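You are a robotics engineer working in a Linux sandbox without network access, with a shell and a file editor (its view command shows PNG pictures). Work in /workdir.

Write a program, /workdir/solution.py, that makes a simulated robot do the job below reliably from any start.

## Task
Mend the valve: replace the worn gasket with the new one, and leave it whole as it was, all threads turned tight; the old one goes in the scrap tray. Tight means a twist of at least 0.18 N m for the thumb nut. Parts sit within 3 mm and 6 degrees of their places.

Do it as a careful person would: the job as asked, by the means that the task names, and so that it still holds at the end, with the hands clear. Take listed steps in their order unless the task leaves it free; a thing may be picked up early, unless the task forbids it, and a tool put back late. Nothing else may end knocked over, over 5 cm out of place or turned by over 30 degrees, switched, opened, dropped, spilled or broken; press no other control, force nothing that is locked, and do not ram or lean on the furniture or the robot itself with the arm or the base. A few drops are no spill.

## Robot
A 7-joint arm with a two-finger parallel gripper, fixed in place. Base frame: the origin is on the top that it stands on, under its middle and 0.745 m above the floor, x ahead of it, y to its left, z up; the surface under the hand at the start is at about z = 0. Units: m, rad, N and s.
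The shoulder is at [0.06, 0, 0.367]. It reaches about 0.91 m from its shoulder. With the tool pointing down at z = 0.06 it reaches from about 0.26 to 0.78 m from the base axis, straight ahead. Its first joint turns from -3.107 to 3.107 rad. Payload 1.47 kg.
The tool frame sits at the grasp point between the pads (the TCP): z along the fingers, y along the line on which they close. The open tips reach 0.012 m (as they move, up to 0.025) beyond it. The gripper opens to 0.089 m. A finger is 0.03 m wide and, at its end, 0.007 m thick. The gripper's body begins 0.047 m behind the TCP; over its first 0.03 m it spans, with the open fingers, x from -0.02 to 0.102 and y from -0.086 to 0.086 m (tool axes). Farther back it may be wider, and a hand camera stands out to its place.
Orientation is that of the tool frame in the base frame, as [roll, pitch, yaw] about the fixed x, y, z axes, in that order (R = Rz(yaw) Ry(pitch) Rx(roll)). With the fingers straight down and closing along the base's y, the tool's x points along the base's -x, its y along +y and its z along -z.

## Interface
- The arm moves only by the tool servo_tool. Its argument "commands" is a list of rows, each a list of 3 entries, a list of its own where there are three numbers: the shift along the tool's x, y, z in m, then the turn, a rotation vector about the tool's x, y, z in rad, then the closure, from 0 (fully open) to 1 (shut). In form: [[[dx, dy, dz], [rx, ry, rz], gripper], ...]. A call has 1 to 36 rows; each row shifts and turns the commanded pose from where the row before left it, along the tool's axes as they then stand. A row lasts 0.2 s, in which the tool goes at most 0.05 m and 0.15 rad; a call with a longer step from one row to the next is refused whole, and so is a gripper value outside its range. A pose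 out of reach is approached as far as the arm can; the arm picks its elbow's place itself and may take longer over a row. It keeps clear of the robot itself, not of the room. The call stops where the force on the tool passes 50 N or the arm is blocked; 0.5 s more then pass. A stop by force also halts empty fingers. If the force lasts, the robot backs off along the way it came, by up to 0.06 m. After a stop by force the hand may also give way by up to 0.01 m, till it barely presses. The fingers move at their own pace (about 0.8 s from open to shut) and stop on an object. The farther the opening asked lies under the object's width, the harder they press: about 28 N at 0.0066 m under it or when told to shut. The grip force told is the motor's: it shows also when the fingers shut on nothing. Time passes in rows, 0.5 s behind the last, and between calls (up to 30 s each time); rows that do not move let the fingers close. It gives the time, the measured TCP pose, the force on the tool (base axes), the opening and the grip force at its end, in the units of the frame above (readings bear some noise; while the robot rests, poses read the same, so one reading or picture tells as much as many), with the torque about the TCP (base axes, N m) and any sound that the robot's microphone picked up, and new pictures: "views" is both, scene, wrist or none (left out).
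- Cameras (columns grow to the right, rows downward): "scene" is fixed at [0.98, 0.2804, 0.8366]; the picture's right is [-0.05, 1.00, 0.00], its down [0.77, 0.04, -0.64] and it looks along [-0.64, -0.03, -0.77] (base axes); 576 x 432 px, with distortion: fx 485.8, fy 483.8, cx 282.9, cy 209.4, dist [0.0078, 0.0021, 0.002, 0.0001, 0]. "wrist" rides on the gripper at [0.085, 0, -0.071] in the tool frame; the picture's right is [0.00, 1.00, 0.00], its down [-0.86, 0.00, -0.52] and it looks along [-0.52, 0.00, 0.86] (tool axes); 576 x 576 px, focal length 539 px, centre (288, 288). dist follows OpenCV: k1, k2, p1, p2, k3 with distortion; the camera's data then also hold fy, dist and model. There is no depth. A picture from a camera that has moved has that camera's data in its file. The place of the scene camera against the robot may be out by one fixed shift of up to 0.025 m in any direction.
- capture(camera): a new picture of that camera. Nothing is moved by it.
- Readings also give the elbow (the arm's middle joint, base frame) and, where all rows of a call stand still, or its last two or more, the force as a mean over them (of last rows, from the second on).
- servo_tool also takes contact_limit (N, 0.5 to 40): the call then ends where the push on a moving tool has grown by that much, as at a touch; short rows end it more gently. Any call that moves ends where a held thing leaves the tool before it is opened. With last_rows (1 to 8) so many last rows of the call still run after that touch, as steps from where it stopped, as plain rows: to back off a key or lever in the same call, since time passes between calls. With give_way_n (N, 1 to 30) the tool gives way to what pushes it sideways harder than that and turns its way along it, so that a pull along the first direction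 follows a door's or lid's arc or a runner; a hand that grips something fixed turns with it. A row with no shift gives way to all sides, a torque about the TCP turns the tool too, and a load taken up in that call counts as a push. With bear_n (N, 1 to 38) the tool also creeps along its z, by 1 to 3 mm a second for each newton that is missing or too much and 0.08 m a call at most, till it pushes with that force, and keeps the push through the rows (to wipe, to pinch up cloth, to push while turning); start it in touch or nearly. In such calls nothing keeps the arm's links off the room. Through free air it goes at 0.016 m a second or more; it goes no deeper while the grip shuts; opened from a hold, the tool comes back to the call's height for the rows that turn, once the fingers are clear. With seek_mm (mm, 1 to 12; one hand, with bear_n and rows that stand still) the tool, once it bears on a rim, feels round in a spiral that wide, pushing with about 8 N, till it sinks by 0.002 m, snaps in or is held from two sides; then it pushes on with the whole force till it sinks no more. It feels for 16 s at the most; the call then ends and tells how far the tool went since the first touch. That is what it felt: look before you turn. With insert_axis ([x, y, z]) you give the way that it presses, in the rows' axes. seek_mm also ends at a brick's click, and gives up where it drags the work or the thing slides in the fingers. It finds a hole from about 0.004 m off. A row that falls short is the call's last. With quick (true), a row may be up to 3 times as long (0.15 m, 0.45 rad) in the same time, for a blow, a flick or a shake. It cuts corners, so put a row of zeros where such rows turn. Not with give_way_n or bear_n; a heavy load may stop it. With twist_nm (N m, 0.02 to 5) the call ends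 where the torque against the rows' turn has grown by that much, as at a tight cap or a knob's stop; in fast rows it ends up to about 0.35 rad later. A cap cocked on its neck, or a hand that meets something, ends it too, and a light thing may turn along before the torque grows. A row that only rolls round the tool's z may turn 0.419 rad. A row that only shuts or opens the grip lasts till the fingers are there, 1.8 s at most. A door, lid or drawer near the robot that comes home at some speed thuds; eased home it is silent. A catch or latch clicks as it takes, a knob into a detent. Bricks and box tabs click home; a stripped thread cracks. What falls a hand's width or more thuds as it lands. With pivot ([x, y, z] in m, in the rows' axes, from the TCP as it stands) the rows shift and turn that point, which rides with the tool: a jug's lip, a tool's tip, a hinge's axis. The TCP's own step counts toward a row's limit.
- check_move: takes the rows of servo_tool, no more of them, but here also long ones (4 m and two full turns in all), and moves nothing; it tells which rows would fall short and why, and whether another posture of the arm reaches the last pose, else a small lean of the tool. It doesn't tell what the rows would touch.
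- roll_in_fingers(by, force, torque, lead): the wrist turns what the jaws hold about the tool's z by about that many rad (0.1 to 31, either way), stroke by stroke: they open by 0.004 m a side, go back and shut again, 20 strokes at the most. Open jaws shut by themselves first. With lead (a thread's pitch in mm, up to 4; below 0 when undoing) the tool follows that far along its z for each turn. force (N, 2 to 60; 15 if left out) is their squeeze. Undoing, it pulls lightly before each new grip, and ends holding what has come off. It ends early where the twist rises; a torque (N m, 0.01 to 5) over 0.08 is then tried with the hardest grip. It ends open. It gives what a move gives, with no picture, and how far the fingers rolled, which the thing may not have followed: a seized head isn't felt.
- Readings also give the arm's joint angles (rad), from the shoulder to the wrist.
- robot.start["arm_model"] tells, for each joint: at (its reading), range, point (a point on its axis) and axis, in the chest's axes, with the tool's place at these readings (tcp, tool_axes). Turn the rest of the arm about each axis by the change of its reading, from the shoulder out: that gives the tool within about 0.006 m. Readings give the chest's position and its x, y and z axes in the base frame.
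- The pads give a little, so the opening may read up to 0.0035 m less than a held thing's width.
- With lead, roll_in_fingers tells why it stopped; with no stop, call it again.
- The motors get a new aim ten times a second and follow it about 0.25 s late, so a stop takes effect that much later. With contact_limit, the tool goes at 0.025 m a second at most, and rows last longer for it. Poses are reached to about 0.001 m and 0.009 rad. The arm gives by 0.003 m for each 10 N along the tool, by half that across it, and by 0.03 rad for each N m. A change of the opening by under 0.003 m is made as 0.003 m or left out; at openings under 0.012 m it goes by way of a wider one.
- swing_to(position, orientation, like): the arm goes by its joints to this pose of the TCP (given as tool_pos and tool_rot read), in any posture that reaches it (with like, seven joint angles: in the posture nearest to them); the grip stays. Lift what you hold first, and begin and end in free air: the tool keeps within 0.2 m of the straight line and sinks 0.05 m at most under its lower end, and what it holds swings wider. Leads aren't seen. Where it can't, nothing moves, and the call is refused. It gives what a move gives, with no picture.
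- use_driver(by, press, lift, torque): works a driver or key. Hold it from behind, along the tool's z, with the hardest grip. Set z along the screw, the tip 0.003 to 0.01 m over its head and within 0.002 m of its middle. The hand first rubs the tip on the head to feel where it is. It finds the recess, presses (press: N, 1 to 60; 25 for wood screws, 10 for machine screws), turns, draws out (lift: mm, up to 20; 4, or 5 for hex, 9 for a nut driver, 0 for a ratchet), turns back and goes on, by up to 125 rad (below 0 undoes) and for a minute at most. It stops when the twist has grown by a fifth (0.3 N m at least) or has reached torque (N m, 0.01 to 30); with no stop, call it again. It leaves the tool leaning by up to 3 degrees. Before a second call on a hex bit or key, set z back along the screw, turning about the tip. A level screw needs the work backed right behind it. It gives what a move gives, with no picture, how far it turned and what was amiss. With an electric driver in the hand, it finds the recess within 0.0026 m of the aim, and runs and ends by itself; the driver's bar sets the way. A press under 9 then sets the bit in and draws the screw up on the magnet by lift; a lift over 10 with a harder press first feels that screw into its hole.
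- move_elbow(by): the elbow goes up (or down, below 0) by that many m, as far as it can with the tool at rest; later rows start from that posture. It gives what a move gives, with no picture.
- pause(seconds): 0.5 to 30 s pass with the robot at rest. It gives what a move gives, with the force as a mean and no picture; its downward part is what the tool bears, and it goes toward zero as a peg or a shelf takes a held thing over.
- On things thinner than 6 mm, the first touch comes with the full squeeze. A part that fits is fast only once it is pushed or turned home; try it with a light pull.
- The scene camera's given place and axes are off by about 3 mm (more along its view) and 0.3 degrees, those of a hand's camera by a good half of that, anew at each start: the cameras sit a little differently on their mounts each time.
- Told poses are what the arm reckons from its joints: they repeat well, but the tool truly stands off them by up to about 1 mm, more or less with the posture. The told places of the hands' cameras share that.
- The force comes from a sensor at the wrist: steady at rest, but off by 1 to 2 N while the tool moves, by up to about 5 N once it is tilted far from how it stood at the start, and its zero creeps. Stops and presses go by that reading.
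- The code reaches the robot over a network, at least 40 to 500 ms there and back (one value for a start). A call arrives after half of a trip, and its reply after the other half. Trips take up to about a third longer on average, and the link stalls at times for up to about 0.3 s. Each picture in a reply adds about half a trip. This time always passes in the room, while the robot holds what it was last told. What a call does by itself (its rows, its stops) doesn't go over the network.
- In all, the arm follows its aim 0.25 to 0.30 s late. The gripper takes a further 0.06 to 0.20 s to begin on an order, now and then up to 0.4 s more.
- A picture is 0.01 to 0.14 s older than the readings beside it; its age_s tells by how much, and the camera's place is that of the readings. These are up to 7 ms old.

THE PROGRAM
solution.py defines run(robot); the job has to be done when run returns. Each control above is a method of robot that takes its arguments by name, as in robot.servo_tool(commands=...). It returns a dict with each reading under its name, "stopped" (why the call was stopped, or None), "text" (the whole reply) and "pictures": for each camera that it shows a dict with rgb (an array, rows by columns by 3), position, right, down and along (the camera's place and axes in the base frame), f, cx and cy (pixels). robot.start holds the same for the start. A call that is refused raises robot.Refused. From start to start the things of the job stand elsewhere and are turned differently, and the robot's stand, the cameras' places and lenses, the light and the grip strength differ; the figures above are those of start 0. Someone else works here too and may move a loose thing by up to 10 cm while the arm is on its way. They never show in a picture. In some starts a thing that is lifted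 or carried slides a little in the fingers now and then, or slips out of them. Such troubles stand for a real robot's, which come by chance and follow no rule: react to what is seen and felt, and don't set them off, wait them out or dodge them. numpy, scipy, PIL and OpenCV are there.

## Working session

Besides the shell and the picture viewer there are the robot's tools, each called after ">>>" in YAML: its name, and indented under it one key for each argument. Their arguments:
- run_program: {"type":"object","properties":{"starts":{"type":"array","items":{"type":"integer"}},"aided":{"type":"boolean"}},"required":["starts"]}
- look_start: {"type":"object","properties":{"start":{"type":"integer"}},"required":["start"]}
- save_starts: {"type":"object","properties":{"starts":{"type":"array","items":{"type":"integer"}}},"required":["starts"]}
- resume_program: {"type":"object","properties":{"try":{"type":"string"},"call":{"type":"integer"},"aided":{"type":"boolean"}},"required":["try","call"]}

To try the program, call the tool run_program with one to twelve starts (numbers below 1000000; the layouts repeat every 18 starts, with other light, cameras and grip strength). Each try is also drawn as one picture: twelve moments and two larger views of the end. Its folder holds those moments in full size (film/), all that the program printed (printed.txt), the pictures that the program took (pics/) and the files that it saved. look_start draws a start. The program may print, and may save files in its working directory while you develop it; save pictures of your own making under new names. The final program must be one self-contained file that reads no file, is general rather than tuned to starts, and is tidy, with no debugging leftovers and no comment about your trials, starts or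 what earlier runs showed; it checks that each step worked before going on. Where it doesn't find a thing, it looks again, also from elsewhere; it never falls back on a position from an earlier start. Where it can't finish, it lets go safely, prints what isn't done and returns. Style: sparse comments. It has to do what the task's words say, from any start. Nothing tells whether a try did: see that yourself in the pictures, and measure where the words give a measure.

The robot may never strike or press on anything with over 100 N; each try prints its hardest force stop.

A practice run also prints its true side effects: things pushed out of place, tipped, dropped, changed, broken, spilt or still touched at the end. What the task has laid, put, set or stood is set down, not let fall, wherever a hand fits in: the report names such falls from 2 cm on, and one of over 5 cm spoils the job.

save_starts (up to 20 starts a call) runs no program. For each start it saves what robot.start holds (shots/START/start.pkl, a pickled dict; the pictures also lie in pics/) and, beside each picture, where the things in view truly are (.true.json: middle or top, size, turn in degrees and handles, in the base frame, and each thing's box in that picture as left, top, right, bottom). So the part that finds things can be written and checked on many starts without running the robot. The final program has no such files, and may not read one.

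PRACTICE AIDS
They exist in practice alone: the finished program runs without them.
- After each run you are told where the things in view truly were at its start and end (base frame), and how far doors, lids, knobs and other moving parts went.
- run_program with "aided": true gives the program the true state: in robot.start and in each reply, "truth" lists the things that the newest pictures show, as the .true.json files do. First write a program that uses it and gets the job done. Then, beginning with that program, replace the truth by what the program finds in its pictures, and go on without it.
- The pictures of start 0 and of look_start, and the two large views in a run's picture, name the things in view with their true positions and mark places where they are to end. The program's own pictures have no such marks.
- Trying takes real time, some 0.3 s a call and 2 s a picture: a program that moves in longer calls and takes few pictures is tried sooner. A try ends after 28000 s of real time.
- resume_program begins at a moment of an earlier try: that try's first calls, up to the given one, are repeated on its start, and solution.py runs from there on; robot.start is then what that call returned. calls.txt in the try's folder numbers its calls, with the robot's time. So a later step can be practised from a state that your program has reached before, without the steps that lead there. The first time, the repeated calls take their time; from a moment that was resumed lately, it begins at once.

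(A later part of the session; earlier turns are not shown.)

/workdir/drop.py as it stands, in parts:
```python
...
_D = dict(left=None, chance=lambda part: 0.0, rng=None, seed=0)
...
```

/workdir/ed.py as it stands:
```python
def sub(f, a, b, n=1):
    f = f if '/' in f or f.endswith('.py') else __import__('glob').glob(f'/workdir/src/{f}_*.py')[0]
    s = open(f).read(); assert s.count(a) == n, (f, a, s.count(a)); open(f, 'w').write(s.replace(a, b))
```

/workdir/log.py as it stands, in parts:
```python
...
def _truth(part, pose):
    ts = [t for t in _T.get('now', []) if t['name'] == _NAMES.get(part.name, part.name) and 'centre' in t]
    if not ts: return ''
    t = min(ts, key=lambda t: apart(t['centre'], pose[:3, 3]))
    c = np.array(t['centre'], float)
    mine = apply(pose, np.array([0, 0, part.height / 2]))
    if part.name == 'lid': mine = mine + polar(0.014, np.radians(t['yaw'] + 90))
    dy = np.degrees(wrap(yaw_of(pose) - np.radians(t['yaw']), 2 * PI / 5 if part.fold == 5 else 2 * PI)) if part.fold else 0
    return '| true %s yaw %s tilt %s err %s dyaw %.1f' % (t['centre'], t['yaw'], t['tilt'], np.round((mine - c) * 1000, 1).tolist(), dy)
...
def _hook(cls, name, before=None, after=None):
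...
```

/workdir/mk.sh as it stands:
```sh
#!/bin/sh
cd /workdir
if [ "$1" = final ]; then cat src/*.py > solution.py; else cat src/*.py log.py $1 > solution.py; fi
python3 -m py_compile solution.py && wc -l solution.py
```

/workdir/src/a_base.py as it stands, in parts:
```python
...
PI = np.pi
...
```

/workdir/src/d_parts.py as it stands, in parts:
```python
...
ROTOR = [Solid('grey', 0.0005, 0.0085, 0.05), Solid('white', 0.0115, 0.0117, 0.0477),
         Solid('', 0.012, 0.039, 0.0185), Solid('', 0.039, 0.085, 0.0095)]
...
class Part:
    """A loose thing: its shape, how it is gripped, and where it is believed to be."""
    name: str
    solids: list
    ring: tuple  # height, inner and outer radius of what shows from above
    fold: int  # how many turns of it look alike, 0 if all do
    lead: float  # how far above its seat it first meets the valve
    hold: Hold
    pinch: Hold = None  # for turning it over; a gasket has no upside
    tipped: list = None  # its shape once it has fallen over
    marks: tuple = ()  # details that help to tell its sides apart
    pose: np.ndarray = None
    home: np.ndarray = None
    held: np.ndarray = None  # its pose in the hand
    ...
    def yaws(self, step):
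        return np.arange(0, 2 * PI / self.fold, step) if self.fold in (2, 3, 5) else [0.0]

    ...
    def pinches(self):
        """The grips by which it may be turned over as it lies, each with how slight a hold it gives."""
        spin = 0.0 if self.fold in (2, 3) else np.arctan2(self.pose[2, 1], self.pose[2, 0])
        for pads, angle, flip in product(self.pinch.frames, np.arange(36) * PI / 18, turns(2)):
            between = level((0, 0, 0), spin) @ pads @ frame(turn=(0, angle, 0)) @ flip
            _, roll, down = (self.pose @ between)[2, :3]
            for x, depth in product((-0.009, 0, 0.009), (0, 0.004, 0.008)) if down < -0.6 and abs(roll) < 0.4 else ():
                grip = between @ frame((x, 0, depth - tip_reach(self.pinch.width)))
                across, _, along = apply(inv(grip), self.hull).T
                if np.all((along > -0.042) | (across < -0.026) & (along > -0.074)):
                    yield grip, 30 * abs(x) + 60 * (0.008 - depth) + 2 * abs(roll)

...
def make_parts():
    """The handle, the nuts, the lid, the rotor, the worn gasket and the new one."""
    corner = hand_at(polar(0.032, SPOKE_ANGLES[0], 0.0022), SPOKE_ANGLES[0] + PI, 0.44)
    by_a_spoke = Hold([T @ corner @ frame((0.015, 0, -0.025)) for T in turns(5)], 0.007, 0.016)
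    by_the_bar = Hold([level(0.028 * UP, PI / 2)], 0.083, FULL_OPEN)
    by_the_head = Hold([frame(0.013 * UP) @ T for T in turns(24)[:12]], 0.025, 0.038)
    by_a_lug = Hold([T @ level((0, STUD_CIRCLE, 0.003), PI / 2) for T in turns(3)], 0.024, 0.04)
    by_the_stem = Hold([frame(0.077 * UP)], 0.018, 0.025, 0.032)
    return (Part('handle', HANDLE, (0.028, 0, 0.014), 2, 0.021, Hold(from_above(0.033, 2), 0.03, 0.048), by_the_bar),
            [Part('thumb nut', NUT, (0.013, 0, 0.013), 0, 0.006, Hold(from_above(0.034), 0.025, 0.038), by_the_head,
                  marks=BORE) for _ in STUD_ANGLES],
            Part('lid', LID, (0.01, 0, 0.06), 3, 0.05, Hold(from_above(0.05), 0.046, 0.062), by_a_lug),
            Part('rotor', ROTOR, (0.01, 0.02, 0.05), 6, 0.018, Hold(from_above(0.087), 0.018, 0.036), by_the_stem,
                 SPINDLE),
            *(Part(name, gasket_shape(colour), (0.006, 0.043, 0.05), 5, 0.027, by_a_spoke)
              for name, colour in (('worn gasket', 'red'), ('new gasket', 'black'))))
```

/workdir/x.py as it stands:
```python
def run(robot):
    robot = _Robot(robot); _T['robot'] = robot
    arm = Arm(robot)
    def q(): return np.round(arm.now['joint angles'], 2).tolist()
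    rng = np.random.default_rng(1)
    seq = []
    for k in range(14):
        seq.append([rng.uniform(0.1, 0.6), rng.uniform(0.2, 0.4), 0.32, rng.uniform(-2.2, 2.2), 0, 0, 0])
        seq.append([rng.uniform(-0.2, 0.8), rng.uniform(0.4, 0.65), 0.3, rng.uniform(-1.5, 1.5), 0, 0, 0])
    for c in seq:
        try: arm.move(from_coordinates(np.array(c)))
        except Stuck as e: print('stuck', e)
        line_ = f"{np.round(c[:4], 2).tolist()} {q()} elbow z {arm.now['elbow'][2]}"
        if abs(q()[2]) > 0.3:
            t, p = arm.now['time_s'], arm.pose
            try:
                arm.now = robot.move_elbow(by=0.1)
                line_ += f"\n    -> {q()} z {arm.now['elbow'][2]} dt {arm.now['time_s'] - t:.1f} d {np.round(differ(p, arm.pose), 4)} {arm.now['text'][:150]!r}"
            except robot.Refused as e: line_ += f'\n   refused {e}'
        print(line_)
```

```bash
cd /workdir && cat > /tmp/e2.py <<'E'
import sys; sys.path.append('/workdir')
from ed import sub
sub('d', "Part('rotor', ROTOR, (0.01, 0.02, 0.05), 6,", "Part('rotor', ROTOR, (0.01, 0.02, 0.05), 0,")
sub('d', "if self.fold in (2, 3, 5) else [0.0]", "if self.fold else [0.0]")
sub('d', "spin = 0.0 if self.fold in (2, 3) else", "spin = 0.0 if self.fold else")
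sub('d', "how many turns of it look alike, 0 if all do", "how many turns of its outline look alike, 0 if all do")
sub('log.py', "2 * PI / 5 if part.fold == 5 else 2 * PI)) if part.fold else 0", "2 * PI / 5 if part.fold == 5 else 2 * PI)) if part.name != 'thumb nut' else 0")
E
python3 /tmp/e2.py && ./mk.sh && for f in $(grep -l "left the tool\|slipped" runs/*/log.txt); do grep -q INJECTED $f && continue; echo "== $f"; grep -B3 -A1 "RAISE LOST.*slipped\|LOST.*slipped" $f | cut -c1-200; grep -A30 "LOST.*slipped" $f | grep -m2 "found" | cut -c1-220; done 2>/dev/null | head -150
```

```text
1593 solution.py
== runs/028_start18/log.txt
== runs/028_start19/log.txt
== runs/028_start21/log.txt
== runs/028_start22/log.txt
== runs/028_start30/log.txt
== runs/029_start22/log.txt
== runs/029_start37/log.txt
== runs/036_start43/log.txt
253  554.4   see lid #58 [0.68] shift 0.2 [263.6, 471.8, 0.2] [0.1, 0.2, 60.1] | true [0.251, 0.479, 0.02] yaw 60.0 tilt 0 err [0.6, -0.2, 0.2] dyaw 0.1
256  558.8   hand lid #59 [0.65, 0.66] chg [0.3, -0.3, -0.3] [-0.2, -0.1, 0.0] w 0.0479 27.1 | true [0.251, 0.479, 0.02] yaw 60.0 tilt 0 err [1.0, -0.1, 0.0] dyaw 0.1
257  560.8     servo_tool {} z 0.0706 F [-0.5, -0.9, -0.7] T -0.01 w 0.0338 [] stopped in row 4: the held thing left the tool; cp is now the measured one
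257  560.8 RAISE LOST a part slipped out of the fingers
257  560.8    seen scene [('valve rotor', [0.223, 0.272, 0.106], 44.0, 0), ('valve spring', [0.224, 0.272, 0.084], 44.0, 0), ('thrust washer', [0.224, 0.272, 0.097], 44.0, 0), ('valve lid', [0.251, 0.
269  578.5   found #62 [0.84] [263.8, 470.7, 0.0] [0.0, -0.0, 59.9] lean 0 | true [0.251, 0.478, 0.02] yaw 60.0 tilt 0 err [0.6, -0.3, 0.0] dyaw -0.1
== runs/038_start48/log.txt
148  409.2   unscrewed 6.7
152  422.4 UNTWIST [-1.677, -0.461, 2.571, 2.583, 0.997, 0.288, 0.25] [ 0.7   0.35  0.05 -0.99  0.   -0.   -0.  ]
153  424.1     servo_tool {} z 0.1321 F [0.1, 0.2, -0.1] T 0.0 w 0.0 [] stopped in row 5: the held thing left the tool; cp is now the measured one
153  424.1 RAISE LOST a part slipped out of the fingers
153  424.1    seen scene [('new gasket', [0.362, 0.405, 0.005], 87.0, 0), ('valve rotor', [0.223, 0.343, 0.106], 45.0, 0), ('valve lid', [0.213, 0.353, 0.1], 45.0, 0), ('thumb nut', [0.273, 0.624, 0.0
--
321  824.7     servo_tool {} z 0.064 F [-0.5, -1.3, 0.9] T 0.04 w 0.0468 [] stopped in row 4: the force on the tool passed its limit at 94 N (the readings are from af
321  824.7 RAISE BLOCKED the arm was stopped on its way
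324  833.5     servo_tool {} z 0.0908 F [-0.1, -0.4, 4.2] T 0.0 w 0.03 [] stopped in row 8: the held thing left the tool; cp is now the measured one
324  833.5 RAISE LOST a part slipped out of the fingers
324  833.5    seen scene [('new gasket', [0.362, 0.405, 0.005], 86.0, 0), ('valve lid', [0.233, 0.477, 0.056], 150.0, 31), ('thumb nut', [0.273, 0.624, 0.01], 64.0, 0), ('thumb nut', [0.263, 0.193, 0.
170  459.1   found #30 [0.36, 0.0] [287.4, 259.1, 19.8] [-2.4, 3.0, -156.0] lean 176 | true [0.287, 0.258, 0.01] yaw -5.0 tilt 180 err [0.1, 0.5, 0.4] dyaw 0.0
336  865.0   found #70 [0.21, 0.2] [240.3, 496.9, 5.2] [4.8, 0.8, 141.2] lean 5 | true [0.232, 0.487, 0.027] yaw 141.0 tilt 5 err [0.3, 0.5, -1.9] dyaw 0.2
== runs/038_start52/log.txt
 87  213.8   hand thumb nut #22 [0.66, 0.64] chg [0.1, 0.1, -0.1] [-0.0, 0.0, -0.0] w 0.0251 27.9 | true [0.168, 0.234, 0.096] yaw 45.0 tilt 0 err [-0.4, 0.3, -0.5] dyaw 0.0
106  293.9   unscrewed 6.5
109  301.7     servo_tool {} z 0.2 F [-0.3, 0.2, -0.5] T -0.01 w 0.0 ['heard: thud'] stopped in row 19: the held thing left the tool; cp is now the measured one
109  301.7 RAISE LOST a part slipped out of the fingers
109  301.7    seen scene [('new gasket', [0.377, 0.343, 0.005], -36.0, 0), ('valve rotor', [0.187, 0.307, 0.106], 45.0, 0), ('valve spring', [0.188, 0.308, 0.084], 45.0, 0), ('thrust washer', [0.187, 
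123  327.6   found #25 [0.3, 0.0] [236.8, 601.6, 0.0] [0.0, -0.0, -60.0] lean 0 | true [0.236, 0.601, 0.01] yaw 125.0 tilt 0 err [0.8, 0.6, -0.5] dyaw 0.0
== runs/038_start53/log.txt
 49   90.5   hand thumb nut #17 [0.82, 0.83] chg [0.3, -0.1, -0.2] [0.1, 0.0, 0.0] w 0.0252 27.5 | true [0.134, 0.361, 0.095] yaw 45.0 tilt 0 err [-0.3, -0.3, 0.2] dyaw 0.0
 68  161.7   unscrewed 6.6
 71  169.6     servo_tool {} z 0.2442 F [0.0, 0.2, 0.2] T -0.01 w 0.0 ['heard: thud'] stopped in row 23: the held thing left the tool; cp is now the measured one
 71  169.6 RAISE LOST a part slipped out of the fingers
 71  169.6    seen scene [('new gasket', [0.294, 0.215, 0.005], -46.0, 0), ('valve rotor', [0.188, 0.308, 0.106], 45.0, 0), ('thrust washer', [0.188, 0.308, 0.097], 45.0, 0), ('valve lid', [0.178, 0.3
 86  191.3   found #20 [0.24, 0.0] [221.9, 564.7, 0.0] [0.0, -0.0, -90.3] lean 0 | true [0.222, 0.566, 0.01] yaw -168.0 tilt 0 err [-0.1, -1.3, -0.5] dyaw 0.0
== runs/039_start56/log.txt
258  638.4   see lid #58 [0.78] shift 0.2 [424.0, 423.4, 0.3] [0.1, -0.1, 40.1] | true [0.414, 0.434, 0.02] yaw 40.0 tilt 0 err [1.0, 0.1, 0.3] dyaw 0.1
261  643.0   hand lid #59 [0.75, 0.74] chg [0.3, -0.1, -0.2] [-0.2, 0.3, -0.1] w 0.048 28.1 | true [0.415, 0.433, 0.02] yaw 40.0 tilt 0 err [0.3, 1.4, 0.3] dyaw -0.1
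262  645.0     servo_tool {} z 0.0701 F [-0.1, 0.4, 0.0] T 0.0 w 0.0247 [] stopped in row 4: the held thing left the tool; cp is now the measured one
262  645.0 RAISE LOST a part slipped out of the fingers
262  645.0    seen scene [('valve rotor', [0.223, 0.344, 0.106], 43.0, 0), ('valve lid', [0.415, 0.434, 0.02], 40.0, 0), ('thumb nut', [0.383, 0.283, 0.01], 56.0, 0), ('thumb nut', [0.552, 0.463, 0.01
274  669.2   found #62 [0.9] [423.8, 423.1, 0.0] [0.0, -0.0, 40.1] lean 0 | true [0.415, 0.434, 0.02] yaw 40.0 tilt 0 err [-0.2, -0.1, 0.0] dyaw 0.1
```

```bash
cd /workdir && cat > /tmp/extra1.py <<'E'
def _count(job, part, *a, **k): _D['k'] = _D.get('k', -1) + 1
_hook(Job, 'carry', before=_count)
def _chance(part):
    if 'plan' not in _D: _D['plan'] = set(map(int, _D['rng'].choice([0, 4, 5, 6, 7, 8, 9, 13], 4, replace=False)))
    if _D['k'] in _D['plan']:
        _D['plan'].remove(_D['k']); return 1.0
    return 0.0
_D['chance'] = _chance
E
cp /tmp/extra1.py extra1.py; cat drop.py extra1.py > x.py; ./mk.sh x.py
```

```text
1628 solution.py
```

>>> run_program:
  starts: [48,61,62,63,64,65,67,68]
  aided: true

```text
start 48: the program ran to its end; ended at 1505 s after 565 calls; force stops 0; side effects: none; picture: runs/040_start48/film.png
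truly, at the start (base frame, m): new gasket middle [0.362, 0.405, 0.005], turned 87.0 degrees; valve lid middle [0.213, 0.353, 0.1], turned 45.0 degrees; thumb nut middle [0.169, 0.397, 0.095], turned 45.0 degrees; thumb nut middle [0.203, 0.269, 0.096], turned 45.0 degrees; thumb nut middle [0.296, 0.363, 0.096], turned 45.0 degrees; valve handle middle [0.223, 0.343, 0.145], turned 45.0 degrees; valve scrap top [0.435, 0.647, 0.004], turned 45.0 degrees
truly, at the end (base frame, m): valve lid middle [0.213, 0.353, 0.1], turned 45.0 degrees; thumb nut middle [0.169, 0.397, 0.096], turned 70.0 degrees; thumb nut middle [0.203, 0.269, 0.096], turned 127.0 degrees; thumb nut middle [0.296, 0.363, 0.096], turned -120.0 degrees; valve handle middle [0.223, 0.343, 0.145], turned 45.0 degrees; worn gasket middle [0.435, 0.648, 0.009], turned 148.0 degrees; valve scrap top [0.435, 0.647, 0.004], turned 45.0 degrees; leaflet middle [0.004, 0.49, 0.133], turned 46.0 degrees
557 1504.5 END cpu 66 {'FIND': 4, 'UNTWIST': 1, 'slipped': 4}

start 61: the program ran to its end; ended at 1487 s after 601 calls; force stops 0; side effects: none; picture: runs/040_start61/film.png
truly, at the start (base frame, m): new gasket middle [0.383, 0.368, 0.005], turned 11.0 degrees; valve lid middle [0.213, 0.282, 0.1], turned 45.0 degrees; thumb nut middle [0.169, 0.326, 0.095], turned 45.0 degrees; thumb nut middle [0.203, 0.199, 0.096], turned 45.0 degrees; thumb nut middle [0.296, 0.292, 0.096], turned 45.0 degrees; valve handle middle [0.223, 0.272, 0.145], turned 45.0 degrees; valve scrap top [0.435, 0.576, 0.004], turned 45.0 degrees; leaflet middle [0.055, 0.551, 0.133], turned 64.0 degrees
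truly, at the end (base frame, m): valve lid middle [0.213, 0.282, 0.1], turned 45.0 degrees; thumb nut middle [0.169, 0.326, 0.096], turned 92.0 degrees; thumb nut middle [0.203, 0.199, 0.096], turned -21.0 degrees; thumb nut middle [0.296, 0.292, 0.096], turned 65.0 degrees; valve handle middle [0.223, 0.272, 0.145], turned 45.0 degrees; worn gasket middle [0.436, 0.577, 0.009], turned 142.0 degrees; valve scrap top [0.435, 0.577, 0.004], turned 45.0 degrees
591 1486.9 END cpu 68 {'FIND': 5, 'UNTWIST': 1, 'slipped': 5}

start 62: the program ran to its end; ended at 1108 s after 316 calls; force stops 0; side effects: none; picture: runs/040_start62/film.png
truly, at the start (base frame, m): new gasket middle [0.463, -0.026, 0.005], turned 171.0 degrees; valve rotor middle [0.3, 0.085, 0.106], turned 0.0 degrees; valve lid middle [0.3, 0.099, 0.1], turned 0.0 degrees; thumb nut middle [0.3, 0.161, 0.095], turned 0.0 degrees; thumb nut middle [0.234, 0.047, 0.096], turned 0.0 degrees; thumb nut middle [0.366, 0.047, 0.096], turned 0.0 degrees; valve handle middle [0.3, 0.085, 0.145], turned 0.0 degrees; valve scrap top [0.665, 0.15, 0.004], turned 0.0 degrees
truly, at the end (base frame, m): new gasket middle [0.463, -0.026, 0.005], turned 171.0 degrees; valve rotor middle [0.299, 0.085, 0.106], turned 0.0 degrees; valve lid middle [0.3, 0.099, 0.1], turned 0.0 degrees; thumb nut middle [0.3, 0.161, 0.095], turned 0.0 degrees; thumb nut middle [0.234, 0.047, 0.096], turned 0.0 degrees; thumb nut middle [0.366, 0.047, 0.096], turned 0.0 degrees; valve handle middle [0.174, 0.184, 0.015], turned 179.0 degrees; valve scrap top [0.665, 0.15, 0.004], turned 0.0 degrees; leaflet middle [0.421, 0.4, 0.133], turned -14.0 degrees
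Stopped: the handle could not be brought to its place. Not done: pull the handle off, undo nut 1, undo nut 2, undo nut 3, lift the lid off, lift the rotor out, put the worn gasket in the scrap tray, fit the new gasket, put the rotor back, put the lid back, do up nut 1, do up nut 2, do up nut 3, press the handle on, check the result.
314 1108.0 END cpu 214 {'FIND': 14, 'UNTWIST': 8, 'CRAMPED': 21, 'slipped': 1, 'TURNOVER': 13}

start 63: the program ran to its end; ended at 1920 s after 757 calls; force stops 0; side effects: none; picture: runs/040_start63/film.png
truly, at the start (base frame, m): new gasket middle [0.364, -0.388, 0.005], turned 171.0 degrees; valve lid middle [0.282, -0.142, 0.1], turned -45.0 degrees; thumb nut middle [0.326, -0.098, 0.095], turned -45.0 degrees; thumb nut middle [0.199, -0.132, 0.096], turned -45.0 degrees; thumb nut middle [0.292, -0.225, 0.096], turned -45.0 degrees; valve handle middle [0.272, -0.152, 0.145], turned -45.0 degrees; valve scrap top [0.576, -0.364, 0.004], turned -45.0 degrees; leaflet middle [0.411, 0.072, 0.133], turned -30.0 degrees; scrap tray middle [0.576, -0.364, 0.011], turned -45.0 degrees
truly, at the end (base frame, m): valve rotor middle [0.273, -0.152, 0.106], turned -104.0 degrees; valve lid middle [0.282, -0.142, 0.1], turned -45.0 degrees; thumb nut middle [0.326, -0.098, 0.096], turned -137.0 degrees; thumb nut middle [0.199, -0.132, 0.096], turned 139.0 degrees; thumb nut middle [0.292, -0.225, 0.096], turned 24.0 degrees; valve handle middle [0.273, -0.152, 0.145], turned -45.0 degrees; worn gasket middle [0.579, -0.365, 0.009], turned 48.0 degrees; valve scrap top [0.577, -0.364, 0.004], turned -45.0 degrees; leaflet middle [0.411, 0.072, 0.133], turned -30.0 degrees
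747 1919.5 END cpu 140 {'FIND': 11, 'UNTWIST': 5, 'BLOCKED': 2, 'slipped': 5, 'TURNOVER': 5, 'MOVED': 2}

start 64: the program ran to its end; ended at 1494 s after 727 calls; force stops 0; side effects: valve rotor on the floor; valve spring on the floor; valve washer on the floor; picture: runs/040_start64/film.png
truly, at the start (base frame, m): new gasket middle [0.493, 0.435, 0.005], turned -135.0 degrees; valve lid middle [0.284, 0.353, 0.1], turned 45.0 degrees; thumb nut middle [0.24, 0.397, 0.095], turned 45.0 degrees; thumb nut middle [0.274, 0.27, 0.096], turned 45.0 degrees; thumb nut middle [0.367, 0.363, 0.096], turned 45.0 degrees; valve handle middle [0.293, 0.343, 0.145], turned 45.0 degrees; valve scrap top [0.506, 0.647, 0.004], turned 45.0 degrees; leaflet middle [0.139, 0.608, 0.133], turned 46.0 degrees
truly, at the end (base frame, m): new gasket middle [0.294, 0.343, 0.059], turned 116.0 degrees; valve lid middle [0.345, 0.544, 0.02], turned 40.0 degrees; thumb nut middle [0.143, 0.323, 0.01], turned -128.0 degrees; thumb nut middle [0.383, 0.214, 0.01], turned 42.0 degrees; thumb nut middle [0.584, 0.433, 0.01], turned 64.0 degrees; valve handle middle [0.464, 0.324, 0.018], turned 40.0 degrees; worn gasket middle [0.505, 0.649, 0.009], turned 82.0 degrees; valve scrap top [0.506, 0.648, 0.004], turned 45.0 degrees; leaflet middle [0.139, 0.608, 0.133], turned 46.0 degrees
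Stopped: the rotor could not be brought to its place. Not done: put the rotor back, put the lid back, do up nut 1, do up nut 2, do up nut 3, press the handle on, check the result.
719 1494.1 END cpu 98 {'FIND': 17, 'UNTWIST': 26, 'CRAMPED': 52, 'slipped': 4}

start 65: the program ran to its end; ended at 2085 s after 718 calls; force stops 0; side effects: none; picture: runs/040_start65/film.png
truly, at the start (base frame, m): new gasket middle [0.699, -0.102, 0.005], turned 40.0 degrees; valve rotor middle [0.5, -0.115, 0.106], turned 0.0 degrees; valve lid middle [0.5, -0.101, 0.1], turned 0.0 degrees; thumb nut middle [0.5, -0.039, 0.095], turned 0.0 degrees; thumb nut middle [0.434, -0.153, 0.096], turned 0.0 degrees; thumb nut middle [0.566, -0.153, 0.096], turned 0.0 degrees; valve handle middle [0.5, -0.115, 0.145], turned 0.0 degrees; valve scrap top [0.865, -0.05, 0.004], turned 0.0 degrees
truly, at the end (base frame, m): new gasket middle [0.699, -0.102, 0.005], turned 40.0 degrees; valve rotor middle [0.502, -0.116, 0.115], turned 8.0 degrees; valve spring middle [0.499, -0.115, 0.094], turned 8.0 degrees; thrust washer middle [0.5, -0.116, 0.106], turned -17.0 degrees; valve lid middle [0.65, -0.221, 0.02], turned 0.0 degrees; thumb nut middle [0.659, -0.023, 0.01], turned -167.0 degrees; thumb nut middle [0.431, -0.255, 0.01], turned 41.0 degrees; thumb nut middle [0.51, -0.274, 0.01], turned 44.0 degrees; valve handle middle [0.72, 0.055, 0.018], turned 0.0 degrees; worn gasket middle [0.5, -0.115, 0.059], turned 0.0 degrees; valve scrap top [0.865, -0.05, 0.004], turned 0.0 degrees
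Stopped: the rotor could not be brought to its place. Not done: lift the rotor out, put the worn gasket in the scrap tray, fit the new gasket, put the rotor back, put the lid back, do up nut 1, do up nut 2, do up nut 3, press the handle on, check the result.
712 2084.4 END cpu 99 {'FIND': 20, 'UNTWIST': 9, 'BLOCKED': 9, 'CRAMPED': 7, 'slipped': 3, 'TURNOVER': 17}

start 67: the program ran to its end; ended at 1468 s after 658 calls; force stops 0; side effects: none; picture: runs/040_start67/film.png
truly, at the start (base frame, m): new gasket middle [0.419, 0.452, 0.005], turned 143.0 degrees; valve lid middle [0.248, 0.388, 0.1], turned 45.0 degrees; thumb nut middle [0.204, 0.432, 0.095], turned 45.0 degrees; thumb nut middle [0.238, 0.305, 0.096], turned 45.0 degrees; thumb nut middle [0.332, 0.398, 0.096], turned 45.0 degrees; valve handle middle [0.258, 0.378, 0.145], turned 45.0 degrees; valve scrap top [0.47, 0.682, 0.004], turned 45.0 degrees
truly, at the end (base frame, m): new gasket middle [0.419, 0.452, 0.005], turned 143.0 degrees; valve rotor middle [0.258, 0.373, 0.118], turned 38.0 degrees; valve spring middle [0.258, 0.369, 0.097], turned 29.0 degrees; thrust washer middle [0.258, 0.371, 0.11], turned 33.0 degrees; valve lid middle [0.297, 0.575, 0.02], turned 60.0 degrees; thumb nut middle [0.419, 0.348, 0.01], turned 90.0 degrees; thumb nut middle [0.349, 0.248, 0.01], turned 52.0 degrees; thumb nut middle [0.478, 0.378, 0.01], turned -24.0 degrees; valve handle middle [0.528, 0.487, 0.018], turned 40.0 degrees; worn gasket middle [0.258, 0.378, 0.059], turned 45.0 degrees; valve scrap top [0.47, 0.682, 0.004], turned 45.0 degrees
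Stopped: the rotor could not be brought to its place. Not done: lift the rotor out, put the worn gasket in the scrap tray, fit the new gasket, put the rotor back, put the lid back, do up nut 1, do up nut 2, do up nut 3, press the handle on, check the result.
656 1468.4 END cpu 68 {'FIND': 14, 'UNTWIST': 1, 'BLOCKED': 12, 'CRAMPED': 1, 'slipped': 1, 'TURNOVER': 13}

start 68: the program ran to its end; ended at 1008 s after 354 calls; force stops 0; side effects: none; picture: runs/040_start68/film.png
truly, at the start (base frame, m): new gasket middle [0.35, 0.426, 0.005], turned 151.0 degrees; valve rotor middle [0.223, 0.272, 0.106], turned 45.0 degrees; valve lid middle [0.213, 0.282, 0.1], turned 45.0 degrees; thumb nut middle [0.169, 0.326, 0.095], turned 45.0 degrees; thumb nut middle [0.203, 0.199, 0.096], turned 45.0 degrees; thumb nut middle [0.296, 0.292, 0.096], turned 45.0 degrees; valve handle middle [0.223, 0.272, 0.145], turned 45.0 degrees; valve scrap top [0.435, 0.576, 0.004], turned 45.0 degrees
truly, at the end (base frame, m): new gasket middle [0.35, 0.426, 0.005], turned 151.0 degrees; valve rotor middle [0.223, 0.273, 0.106], turned 46.0 degrees; valve lid middle [0.213, 0.282, 0.1], turned 45.0 degrees; thumb nut middle [0.169, 0.326, 0.095], turned 45.0 degrees; thumb nut middle [0.203, 0.199, 0.096], turned 45.0 degrees; thumb nut middle [0.296, 0.292, 0.096], turned 45.0 degrees; valve handle middle [0.291, 0.634, 0.015], turned 51.0 degrees; valve scrap top [0.435, 0.576, 0.004], turned 45.0 degrees; scrap tray middle [0.435, 0.576, 0.011], turned 45.0 degrees; leaflet middle [0.017, 0.417, 0.133], turned 38.0 degrees
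Stopped: the handle could not be brought to its place. Not done: pull the handle off, undo nut 1, undo nut 2, undo nut 3, lift the lid off, lift the rotor out, put the worn gasket in the scrap tray, fit the new gasket, put the rotor back, put the lid back, do up nut 1, do up nut 2, do up nut 3, press the handle on, check the result.
352 1007.7 END cpu 212 {'FIND': 14, 'UNTWIST': 5, 'CRAMPED': 5, 'slipped': 1, 'TURNOVER': 13}
```

```bash
cd /workdir && for s in 62 68; do echo == $s; grep -A200 INJECTED runs/040_start$s/log.txt | grep -v "     at \|seen \|EXAMINE\|examined\|make_out 1" | cut -c1-220 | head -60; done
```

```text
== 62
 36  106.2 INJECTED at [283.8, 166.5, 199.5] [0.0, -0.0, 93.2]
 36  106.2 RAISE LOST it slipped out of the fingers
 38  110.7 FIND handle
 50  145.7     make_out 3 q 0.77 ('[173.1, 165.4, 20.1] [-54.0, -0.2, -1.0]', 'lean 110', 'bottom -5.8') # [16, 17, 18]
 50  145.7   found #15 [0.0, 0.0] [173.1, 165.4, 25.8] [-54.0, -0.2, -1.0] lean 110 | true [0.174, 0.184, 0.015] yaw 179.0 tilt 106 err [-0.7, -2.1, 5.0] dyaw 180.0
 50  145.7   recheck #15 [] 
 50  145.7 TURNOVER handle
 50  145.7   recheck #15 [] 
 50  145.7   reach handle [ 1.07  0.24  0.02  0.49 -0.   -0.52  0.  ] awk 5.60
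 52  174.1     servo_tool {'contact_limit': 15} z 0.1219 F [-0.7, -0.2, -0.1] T 0.06 w 0.0889 ["out of reach, approached as far as the arm can: row 27 (row 27: the arm would meet the robot's body; short by 0.005 m and 0.
 52  174.1 RAISE CRAMPED a pose is out of reach
 52  174.1 UNTWIST [0.885, 0.077, 0.316, 2.653, -0.25, 0.922, -0.147] [ 1.07  0.24  0.12  0.49 -0.   -0.52  0.  ]
 55  181.2 SWING [0.806, 0.005, 0.265, 1.895, -0.005, 1.761, 0.009]
 57  194.8     servo_tool {'contact_limit': 15} z 0.1211 F [-0.3, -0.7, 0.0] T 0.02 w 0.0889 ["out of reach, approached as far as the arm can: row 34 (row 34: the arm would meet the robot's body; short by 0.004 m and 0.0
 57  194.8 RAISE CRAMPED a pose is out of reach
 59  198.0 FIND handle
 71  225.6     make_out 3 q 0.69 ('[173.7, 166.8, 21.6] [-54.3, -0.1, -0.8]', 'lean 109', 'bottom -3.8') # [20, 21, 22]
 71  225.6   found #19 [0.77] [173.7, 166.8, 25.4] [-54.3, -0.1, -0.8] lean 109 | true [0.174, 0.184, 0.015] yaw 179.0 tilt 106 err [-0.1, -0.6, 4.8] dyaw -179.8
 71  225.6   recheck #19 [] 
 71  225.6   recheck #19 [] 
 71  225.6 TURNOVER handle
 71  225.6   recheck #19 [] 
 71  225.6   reach handle [ 1.03  0.22  0.03  0.53 -0.   -0.5   0.  ] awk 6.49
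 73  247.3     servo_tool {'contact_limit': 15} z 0.1228 F [-0.5, -0.5, -0.3] T 0.03 w 0.0889 ["out of reach, approached as far as the arm can: row 6 (row 6: the arm would meet the robot's body; short by 0.003 m and 0.0 
 73  247.3 RAISE CRAMPED a pose is out of reach
 73  247.3 UNTWIST [0.735, 0.009, 0.443, 2.73, -0.241, 0.885, -0.183] [ 1.03  0.22  0.12  0.54 -0.   -0.5   0.  ]
 76  254.6 SWING [0.674, -0.003, 0.351, 1.902, 0.0, 1.737, -0.002]
 78  268.2     servo_tool {'contact_limit': 15} z 0.1216 F [-0.7, -0.5, -0.5] T 0.04 w 0.0889 ["out of reach, approached as far as the arm can: row 34 (row 34: the arm would meet the robot's body; short by 0.004 m and 0.
 78  268.2 RAISE CRAMPED a pose is out of reach
 80  271.3 FIND handle
 91  297.4     make_out 3 q 0.76 ('[172.0, 164.6, 21.4] [51.2, -3.8, -176.8]', 'lean 116', 'bottom -7.4') # [24, 25, 26]
 91  297.4   found #23 [0.85] [172.0, 164.6, 28.7] [-51.2, 3.8, 3.2] lean 116 | true [0.174, 0.184, 0.015] yaw 179.0 tilt 106 err [-1.7, -3.7, 6.0] dyaw -175.8
 91  297.4   recheck #23 [] 
 91  297.4   recheck #23 [] 
 91  297.4 TURNOVER handle
 91  297.4   recheck #23 [] 
 91  297.4   reach handle [ 1.05  0.23  0.03  0.47  0.07 -0.11 -0.  ] awk 6.28
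 96  321.1   see handle #27 [0.41] shift 3.9 [174.3, 167.7, 28.7] [-51.2, 3.8, 3.1] | true [0.174, 0.184, 0.015] yaw 179.0 tilt 106 err [0.6, -0.6, 5.9] dyaw -175.9
 97  322.9     servo_tool {'contact_limit': 15} z 0.114 F [0.1, 0.1, -0.2] T -0.01 w 0.0889 ["out of reach, approached as far as the arm can: row 1 (row 1: the arm would meet the robot's body; short by 0.004 m and 0.0 ra
 97  322.9 RAISE CRAMPED a pose is out of reach
 99  326.1 FIND handle
111  353.4     make_out 3 q 0.68 ('[172.3, 165.3, 21.2] [52.3, -3.0, -177.8]', 'lean 114', 'bottom -6.4') # [29, 30, 31]
111  353.4   found #28 [0.86] [172.3, 165.3, 27.7] [-52.3, 3.0, 2.2] lean 114 | true [0.174, 0.184, 0.015] yaw 179.0 tilt 106 err [-1.4, -2.7, 5.6] dyaw -176.8
111  353.4   recheck #28 [] 
111  353.4   recheck #28 [] 
111  353.4 TURNOVER handle
111  353.4   recheck #28 [] 
111  353.4   reach handle [ 1.06  0.23  0.03 -2.67 -0.05  0.76 -0.02] awk 7.55
113  379.2     servo_tool {'contact_limit': 15} z 0.121 F [-0.3, -0.8, -0.3] T 0.04 w 0.0889 ["out of reach, approached as far as the arm can: row 7 (row 7: the arm would meet the robot's body; short by 0.003 m and 0.0 r
113  379.2 RAISE CRAMPED a pose is out of reach
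113  379.2 UNTWIST [-0.934, -0.483, 2.194, 2.454, 0.19, 1.166, 2.613] [ 1.06  0.23  0.12 -2.67 -0.05  0.76 -0.02]
116  391.7 SWING [0.761, 0.047, 0.274, 2.22, -0.288, 0.115, 0.223]
118  409.5     servo_tool {'contact_limit': 15} z 0.1206 F [-0.5, -0.8, -0.4] T 0.03 w 0.0889 ["out of reach, approached as far as the arm can: row 34 (row 34: the arm would meet the robot's body; short by 0.004 m and 0.
118  409.5 RAISE CRAMPED a pose is out of reach
120  412.7 FIND handle
131  443.1     make_out 3 q 0.72 ('[172.0, 164.5, 21.2] [-51.2, 4.9, 3.9]', 'lean 116', 'bottom -7.6') # [33, 34, 35]
131  443.1   found #32 [0.87] [172.0, 164.5, 28.8] [-51.2, 4.9, 3.9] lean 116 | true [0.174, 0.184, 0.015] yaw 179.0 tilt 106 err [-1.6, -3.8, 6.1] dyaw -175.1
131  443.1   recheck #32 [] 
131  443.1   recheck #32 [] 
131  443.1 TURNOVER handle
== 68
 39   94.0 INJECTED at [255.9, 413.2, 197.9] [0.1, 0.0, 25.1]
 39   94.0 RAISE LOST it slipped out of the fingers
 41   97.5 FIND handle
 55  124.5     make_out 3 q 0.86 ('[296.9, 490.4, 35.0] [0.9, 0.1, 25.6]', 'lean 179', 'bottom -0.3') # [17, 18, 19]
 55  124.5   found #16 [0.0, 0.0] [296.9, 490.4, 35.2] [0.9, 0.1, 25.6] lean 179 | true [0.297, 0.491, 0.018] yaw -142.0 tilt 180 err [0.0, -0.8, -0.3] dyaw 167.6
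 55  124.5   recheck #16 [] 
 55  124.5 TURNOVER handle
 55  124.5   recheck #16 [] 
 55  124.5   reach handle [1.11 0.54 0.02 1.12 0.   0.86 0.  ] awk 1.29
 58  149.3   see handle #20 [0.95] shift 0.3 [296.9, 490.5, 35.6] [0.9, 0.1, 25.6] | true [0.297, 0.491, 0.018] yaw -142.0 tilt 180 err [0.0, -0.7, 0.1] dyaw 167.6
 60  152.3   see handle #21 [0.92] shift 0.2 [297.0, 490.6, 35.4] [0.9, 0.1, 25.5] | true [0.297, 0.491, 0.018] yaw -142.0 tilt 180 err [0.1, -0.7, -0.1] dyaw 167.5
 63  158.4   hand handle #22 [0.9, 0.91] chg [-0.5, -0.3, 0.3] [0.6, 0.2, -0.1] w 0.084 26.9 | true [0.297, 0.491, 0.018] yaw -142.0 tilt 180 err [-0.3, -0.7, -0.2] dyaw -129.0
 71  182.7   turned [293.0, 625.1, 24.3] [54.0, -0.1, -129.8] lean 109 hand [ 1.23  0.67  0.03 -1.93  0.   -0.36 -0.  ]
 71  182.7 FIND handle
 73  189.0     servo_tool {} z 0.396 F [0.6, -1.0, -0.4] T -0.02 w 0.0887 ['out of reach, approached as far as the arm can: row 7 (row 7: the arm is stretched; short by 0.001 m and 0.087 rad)'] 
 73  189.0 RAISE CRAMPED a pose is out of reach
 73  189.0 UNTWIST [1.265, 1.011, -0.672, 0.374, 0.82, 1.85, 1.497] [ 1.23  0.67  0.4  -1.64  0.   -0.24 -0.  ]
 76  196.0 SWING [1.456, -0.059, -0.199, 1.95, -0.009, 1.478, 0.01]
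 88  227.3     make_out 3 q 0.93 ('[293.2, 623.8, 18.7] [55.6, 1.3, -131.3]', 'lean 104', 'bottom -4.3') # [24, 25, 26]
 88  227.3   found #23 [0.96] [293.2, 623.8, 23.0] [55.6, 1.3, -131.3] lean 104 | true [0.28, 0.635, 0.015] yaw 50.0 tilt 106 err [0.2, -0.3, 3.8] dyaw 178.7
 88  227.3 TURNOVER handle
 88  227.3   recheck #23 [] 
 88  227.3   reach handle [ 1.25  0.67  0.02  1.2  -0.02  0.28 -0.  ] awk 0.75
 91  250.8   see handle #27 [0.64] shift 0.5 [293.1, 623.9, 22.6] [55.6, 1.3, -130.9] | true [0.28, 0.635, 0.015] yaw 50.0 tilt 106 err [0.0, -0.2, 3.3] dyaw 179.1
 93  253.8 RAISE LOST the handle is not where it was
 95  256.8 FIND handle
107  291.0     make_out 3 q 0.90 ('[293.3, 623.8, 18.3] [55.7, 0.9, -130.8]', 'lean 104', 'bottom -4.5') # [30, 31, 32]
107  291.0   found #29 [0.3, 0.95] [293.3, 623.8, 22.8] [55.7, 0.9, -130.8] lean 104 | true [0.28, 0.635, 0.015] yaw 50.0 tilt 106 err [0.3, -0.3, 3.6] dyaw 179.2
107  291.0   recheck #29 [] 
107  291.0 TURNOVER handle
107  291.0   recheck #29 [] 
107  291.0   reach handle [ 1.25  0.67  0.02  1.2  -0.02  0.29 -0.  ] awk 0.70
110  312.3   see handle #33 [0.56] shift 0.6 [293.0, 623.9, 22.3] [55.7, 0.9, -130.0] | true [0.28, 0.635, 0.015] yaw 50.0 tilt 106 err [-0.3, -0.4, 3.2] dyaw -180.0
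112  315.3 RAISE LOST the handle is not where it was
114  318.3 FIND handle
126  352.2     make_out 3 q 0.93 ('[293.4, 623.8, 19.2] [55.5, 2.3, -132.4]', 'lean 104', 'bottom -3.9') # [36, 37, 38]
126  352.2   found #35 [0.31, 0.96] [293.4, 623.8, 23.1] [55.5, 2.3, -132.4] lean 104 | true [0.28, 0.635, 0.015] yaw 50.0 tilt 106 err [0.4, -0.3, 3.8] dyaw 177.6
126  352.2   recheck #35 [] 
126  352.2 TURNOVER handle
126  352.2   recheck #35 [] 
126  352.2   reach handle [ 1.25  0.67  0.03  1.21 -0.04  0.27 -0.01] awk 0.64
129  374.0   see handle #39 [0.63] shift 1.5 [292.4, 624.7, 22.9] [55.5, 2.3, -131.6] | true [0.28, 0.635, 0.015] yaw 50.0 tilt 106 err [-0.8, 0.5, 3.6] dyaw 178.4
131  377.0   see handle #40 [0.35] shift 1.8 [294.1, 624.1, 23.0] [55.5, 2.3, -131.7] | true [0.28, 0.635, 0.015] yaw 50.0 tilt 106 err [0.9, -0.2, 3.7] dyaw 178.3
134  383.0   hand handle #41 [0.42, 0.65] chg [-0.0, -4.7, -0.8] [10.4, 0.2, 0.8] w 0.0843 27.9 | true [0.28, 0.636, 0.015] yaw 50.0 tilt 106 err [2.8, -2.8, -2.9] dyaw 178.7
141  400.5   turned [277.2, 617.5, 14.0] [54.4, -0.4, -169.4] lean 72 hand [1.24 0.67 0.04 0.51 0.   1.02 0.  ]
141  400.5 FIND handle
151  423.1     make_out 3 q 0.91 ('[267.1, 666.4, 34.7] [0.7, -0.5, 83.6]', 'lean 179', 'bottom -0.5') # [43, 44, 45]
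151  423.1   found #42 [0.0, 0.0] [267.1, 666.4, 35.2] [-0.7, 0.5, -96.4] lean 179 
151  423.1 TURNOVER handle
151  423.1   recheck #42 [] 
151  423.1   reach handle [ 1.27  0.7   0.02  0.55 -0.01  0.69 -0.  ] awk 0.22
154  445.5   see handle #46 [0.95] shift 0.4 [267.4, 666.6, 35.1] [-0.7, 0.5, -96.5] 
156  448.5   see handle #47 [0.96] shift 0.3 [267.2, 666.5, 35.4] [-0.7, 0.5, -96.5] 
159  454.5   hand handle #48 [0.9, 0.88] chg [0.2, 0.2, 2.3] [-0.5, 0.1, -0.0] w 0.084 27.7 | true [0.268, 0.668, 0.018] yaw 14.0 tilt 180 err [-0.6, -1.0, -1.0] dyaw -59.4
165  474.6   turned [301.4, 626.8, 29.9] [-49.7, 0.2, 50.6] lean 120 hand [ 1.22  0.67  0.03 -1.92  0.   -0.36 -0.  ]
165  474.6 FIND handle
167  480.4     servo_tool {} z 0.3954 F [1.1, -0.2, -0.7] T 0.04 w 0.0887 ['out of reach, approached as far as the arm can: row 6 (row 6: the arm is stretched; short by 0.001 m and 0.07 rad)'] 
167  480.4 RAISE CRAMPED a pose is out of reach
167  480.4 UNTWIST [1.14, 0.99, -0.098, 0.367, 0.344, 1.782, 1.616] [ 1.22  0.67  0.4  -1.68 -0.   -0.26  0.  ]
170  487.1 SWING [1.169, -0.049, 0.07, 1.939, -0.002, 1.504, 0.0]
```

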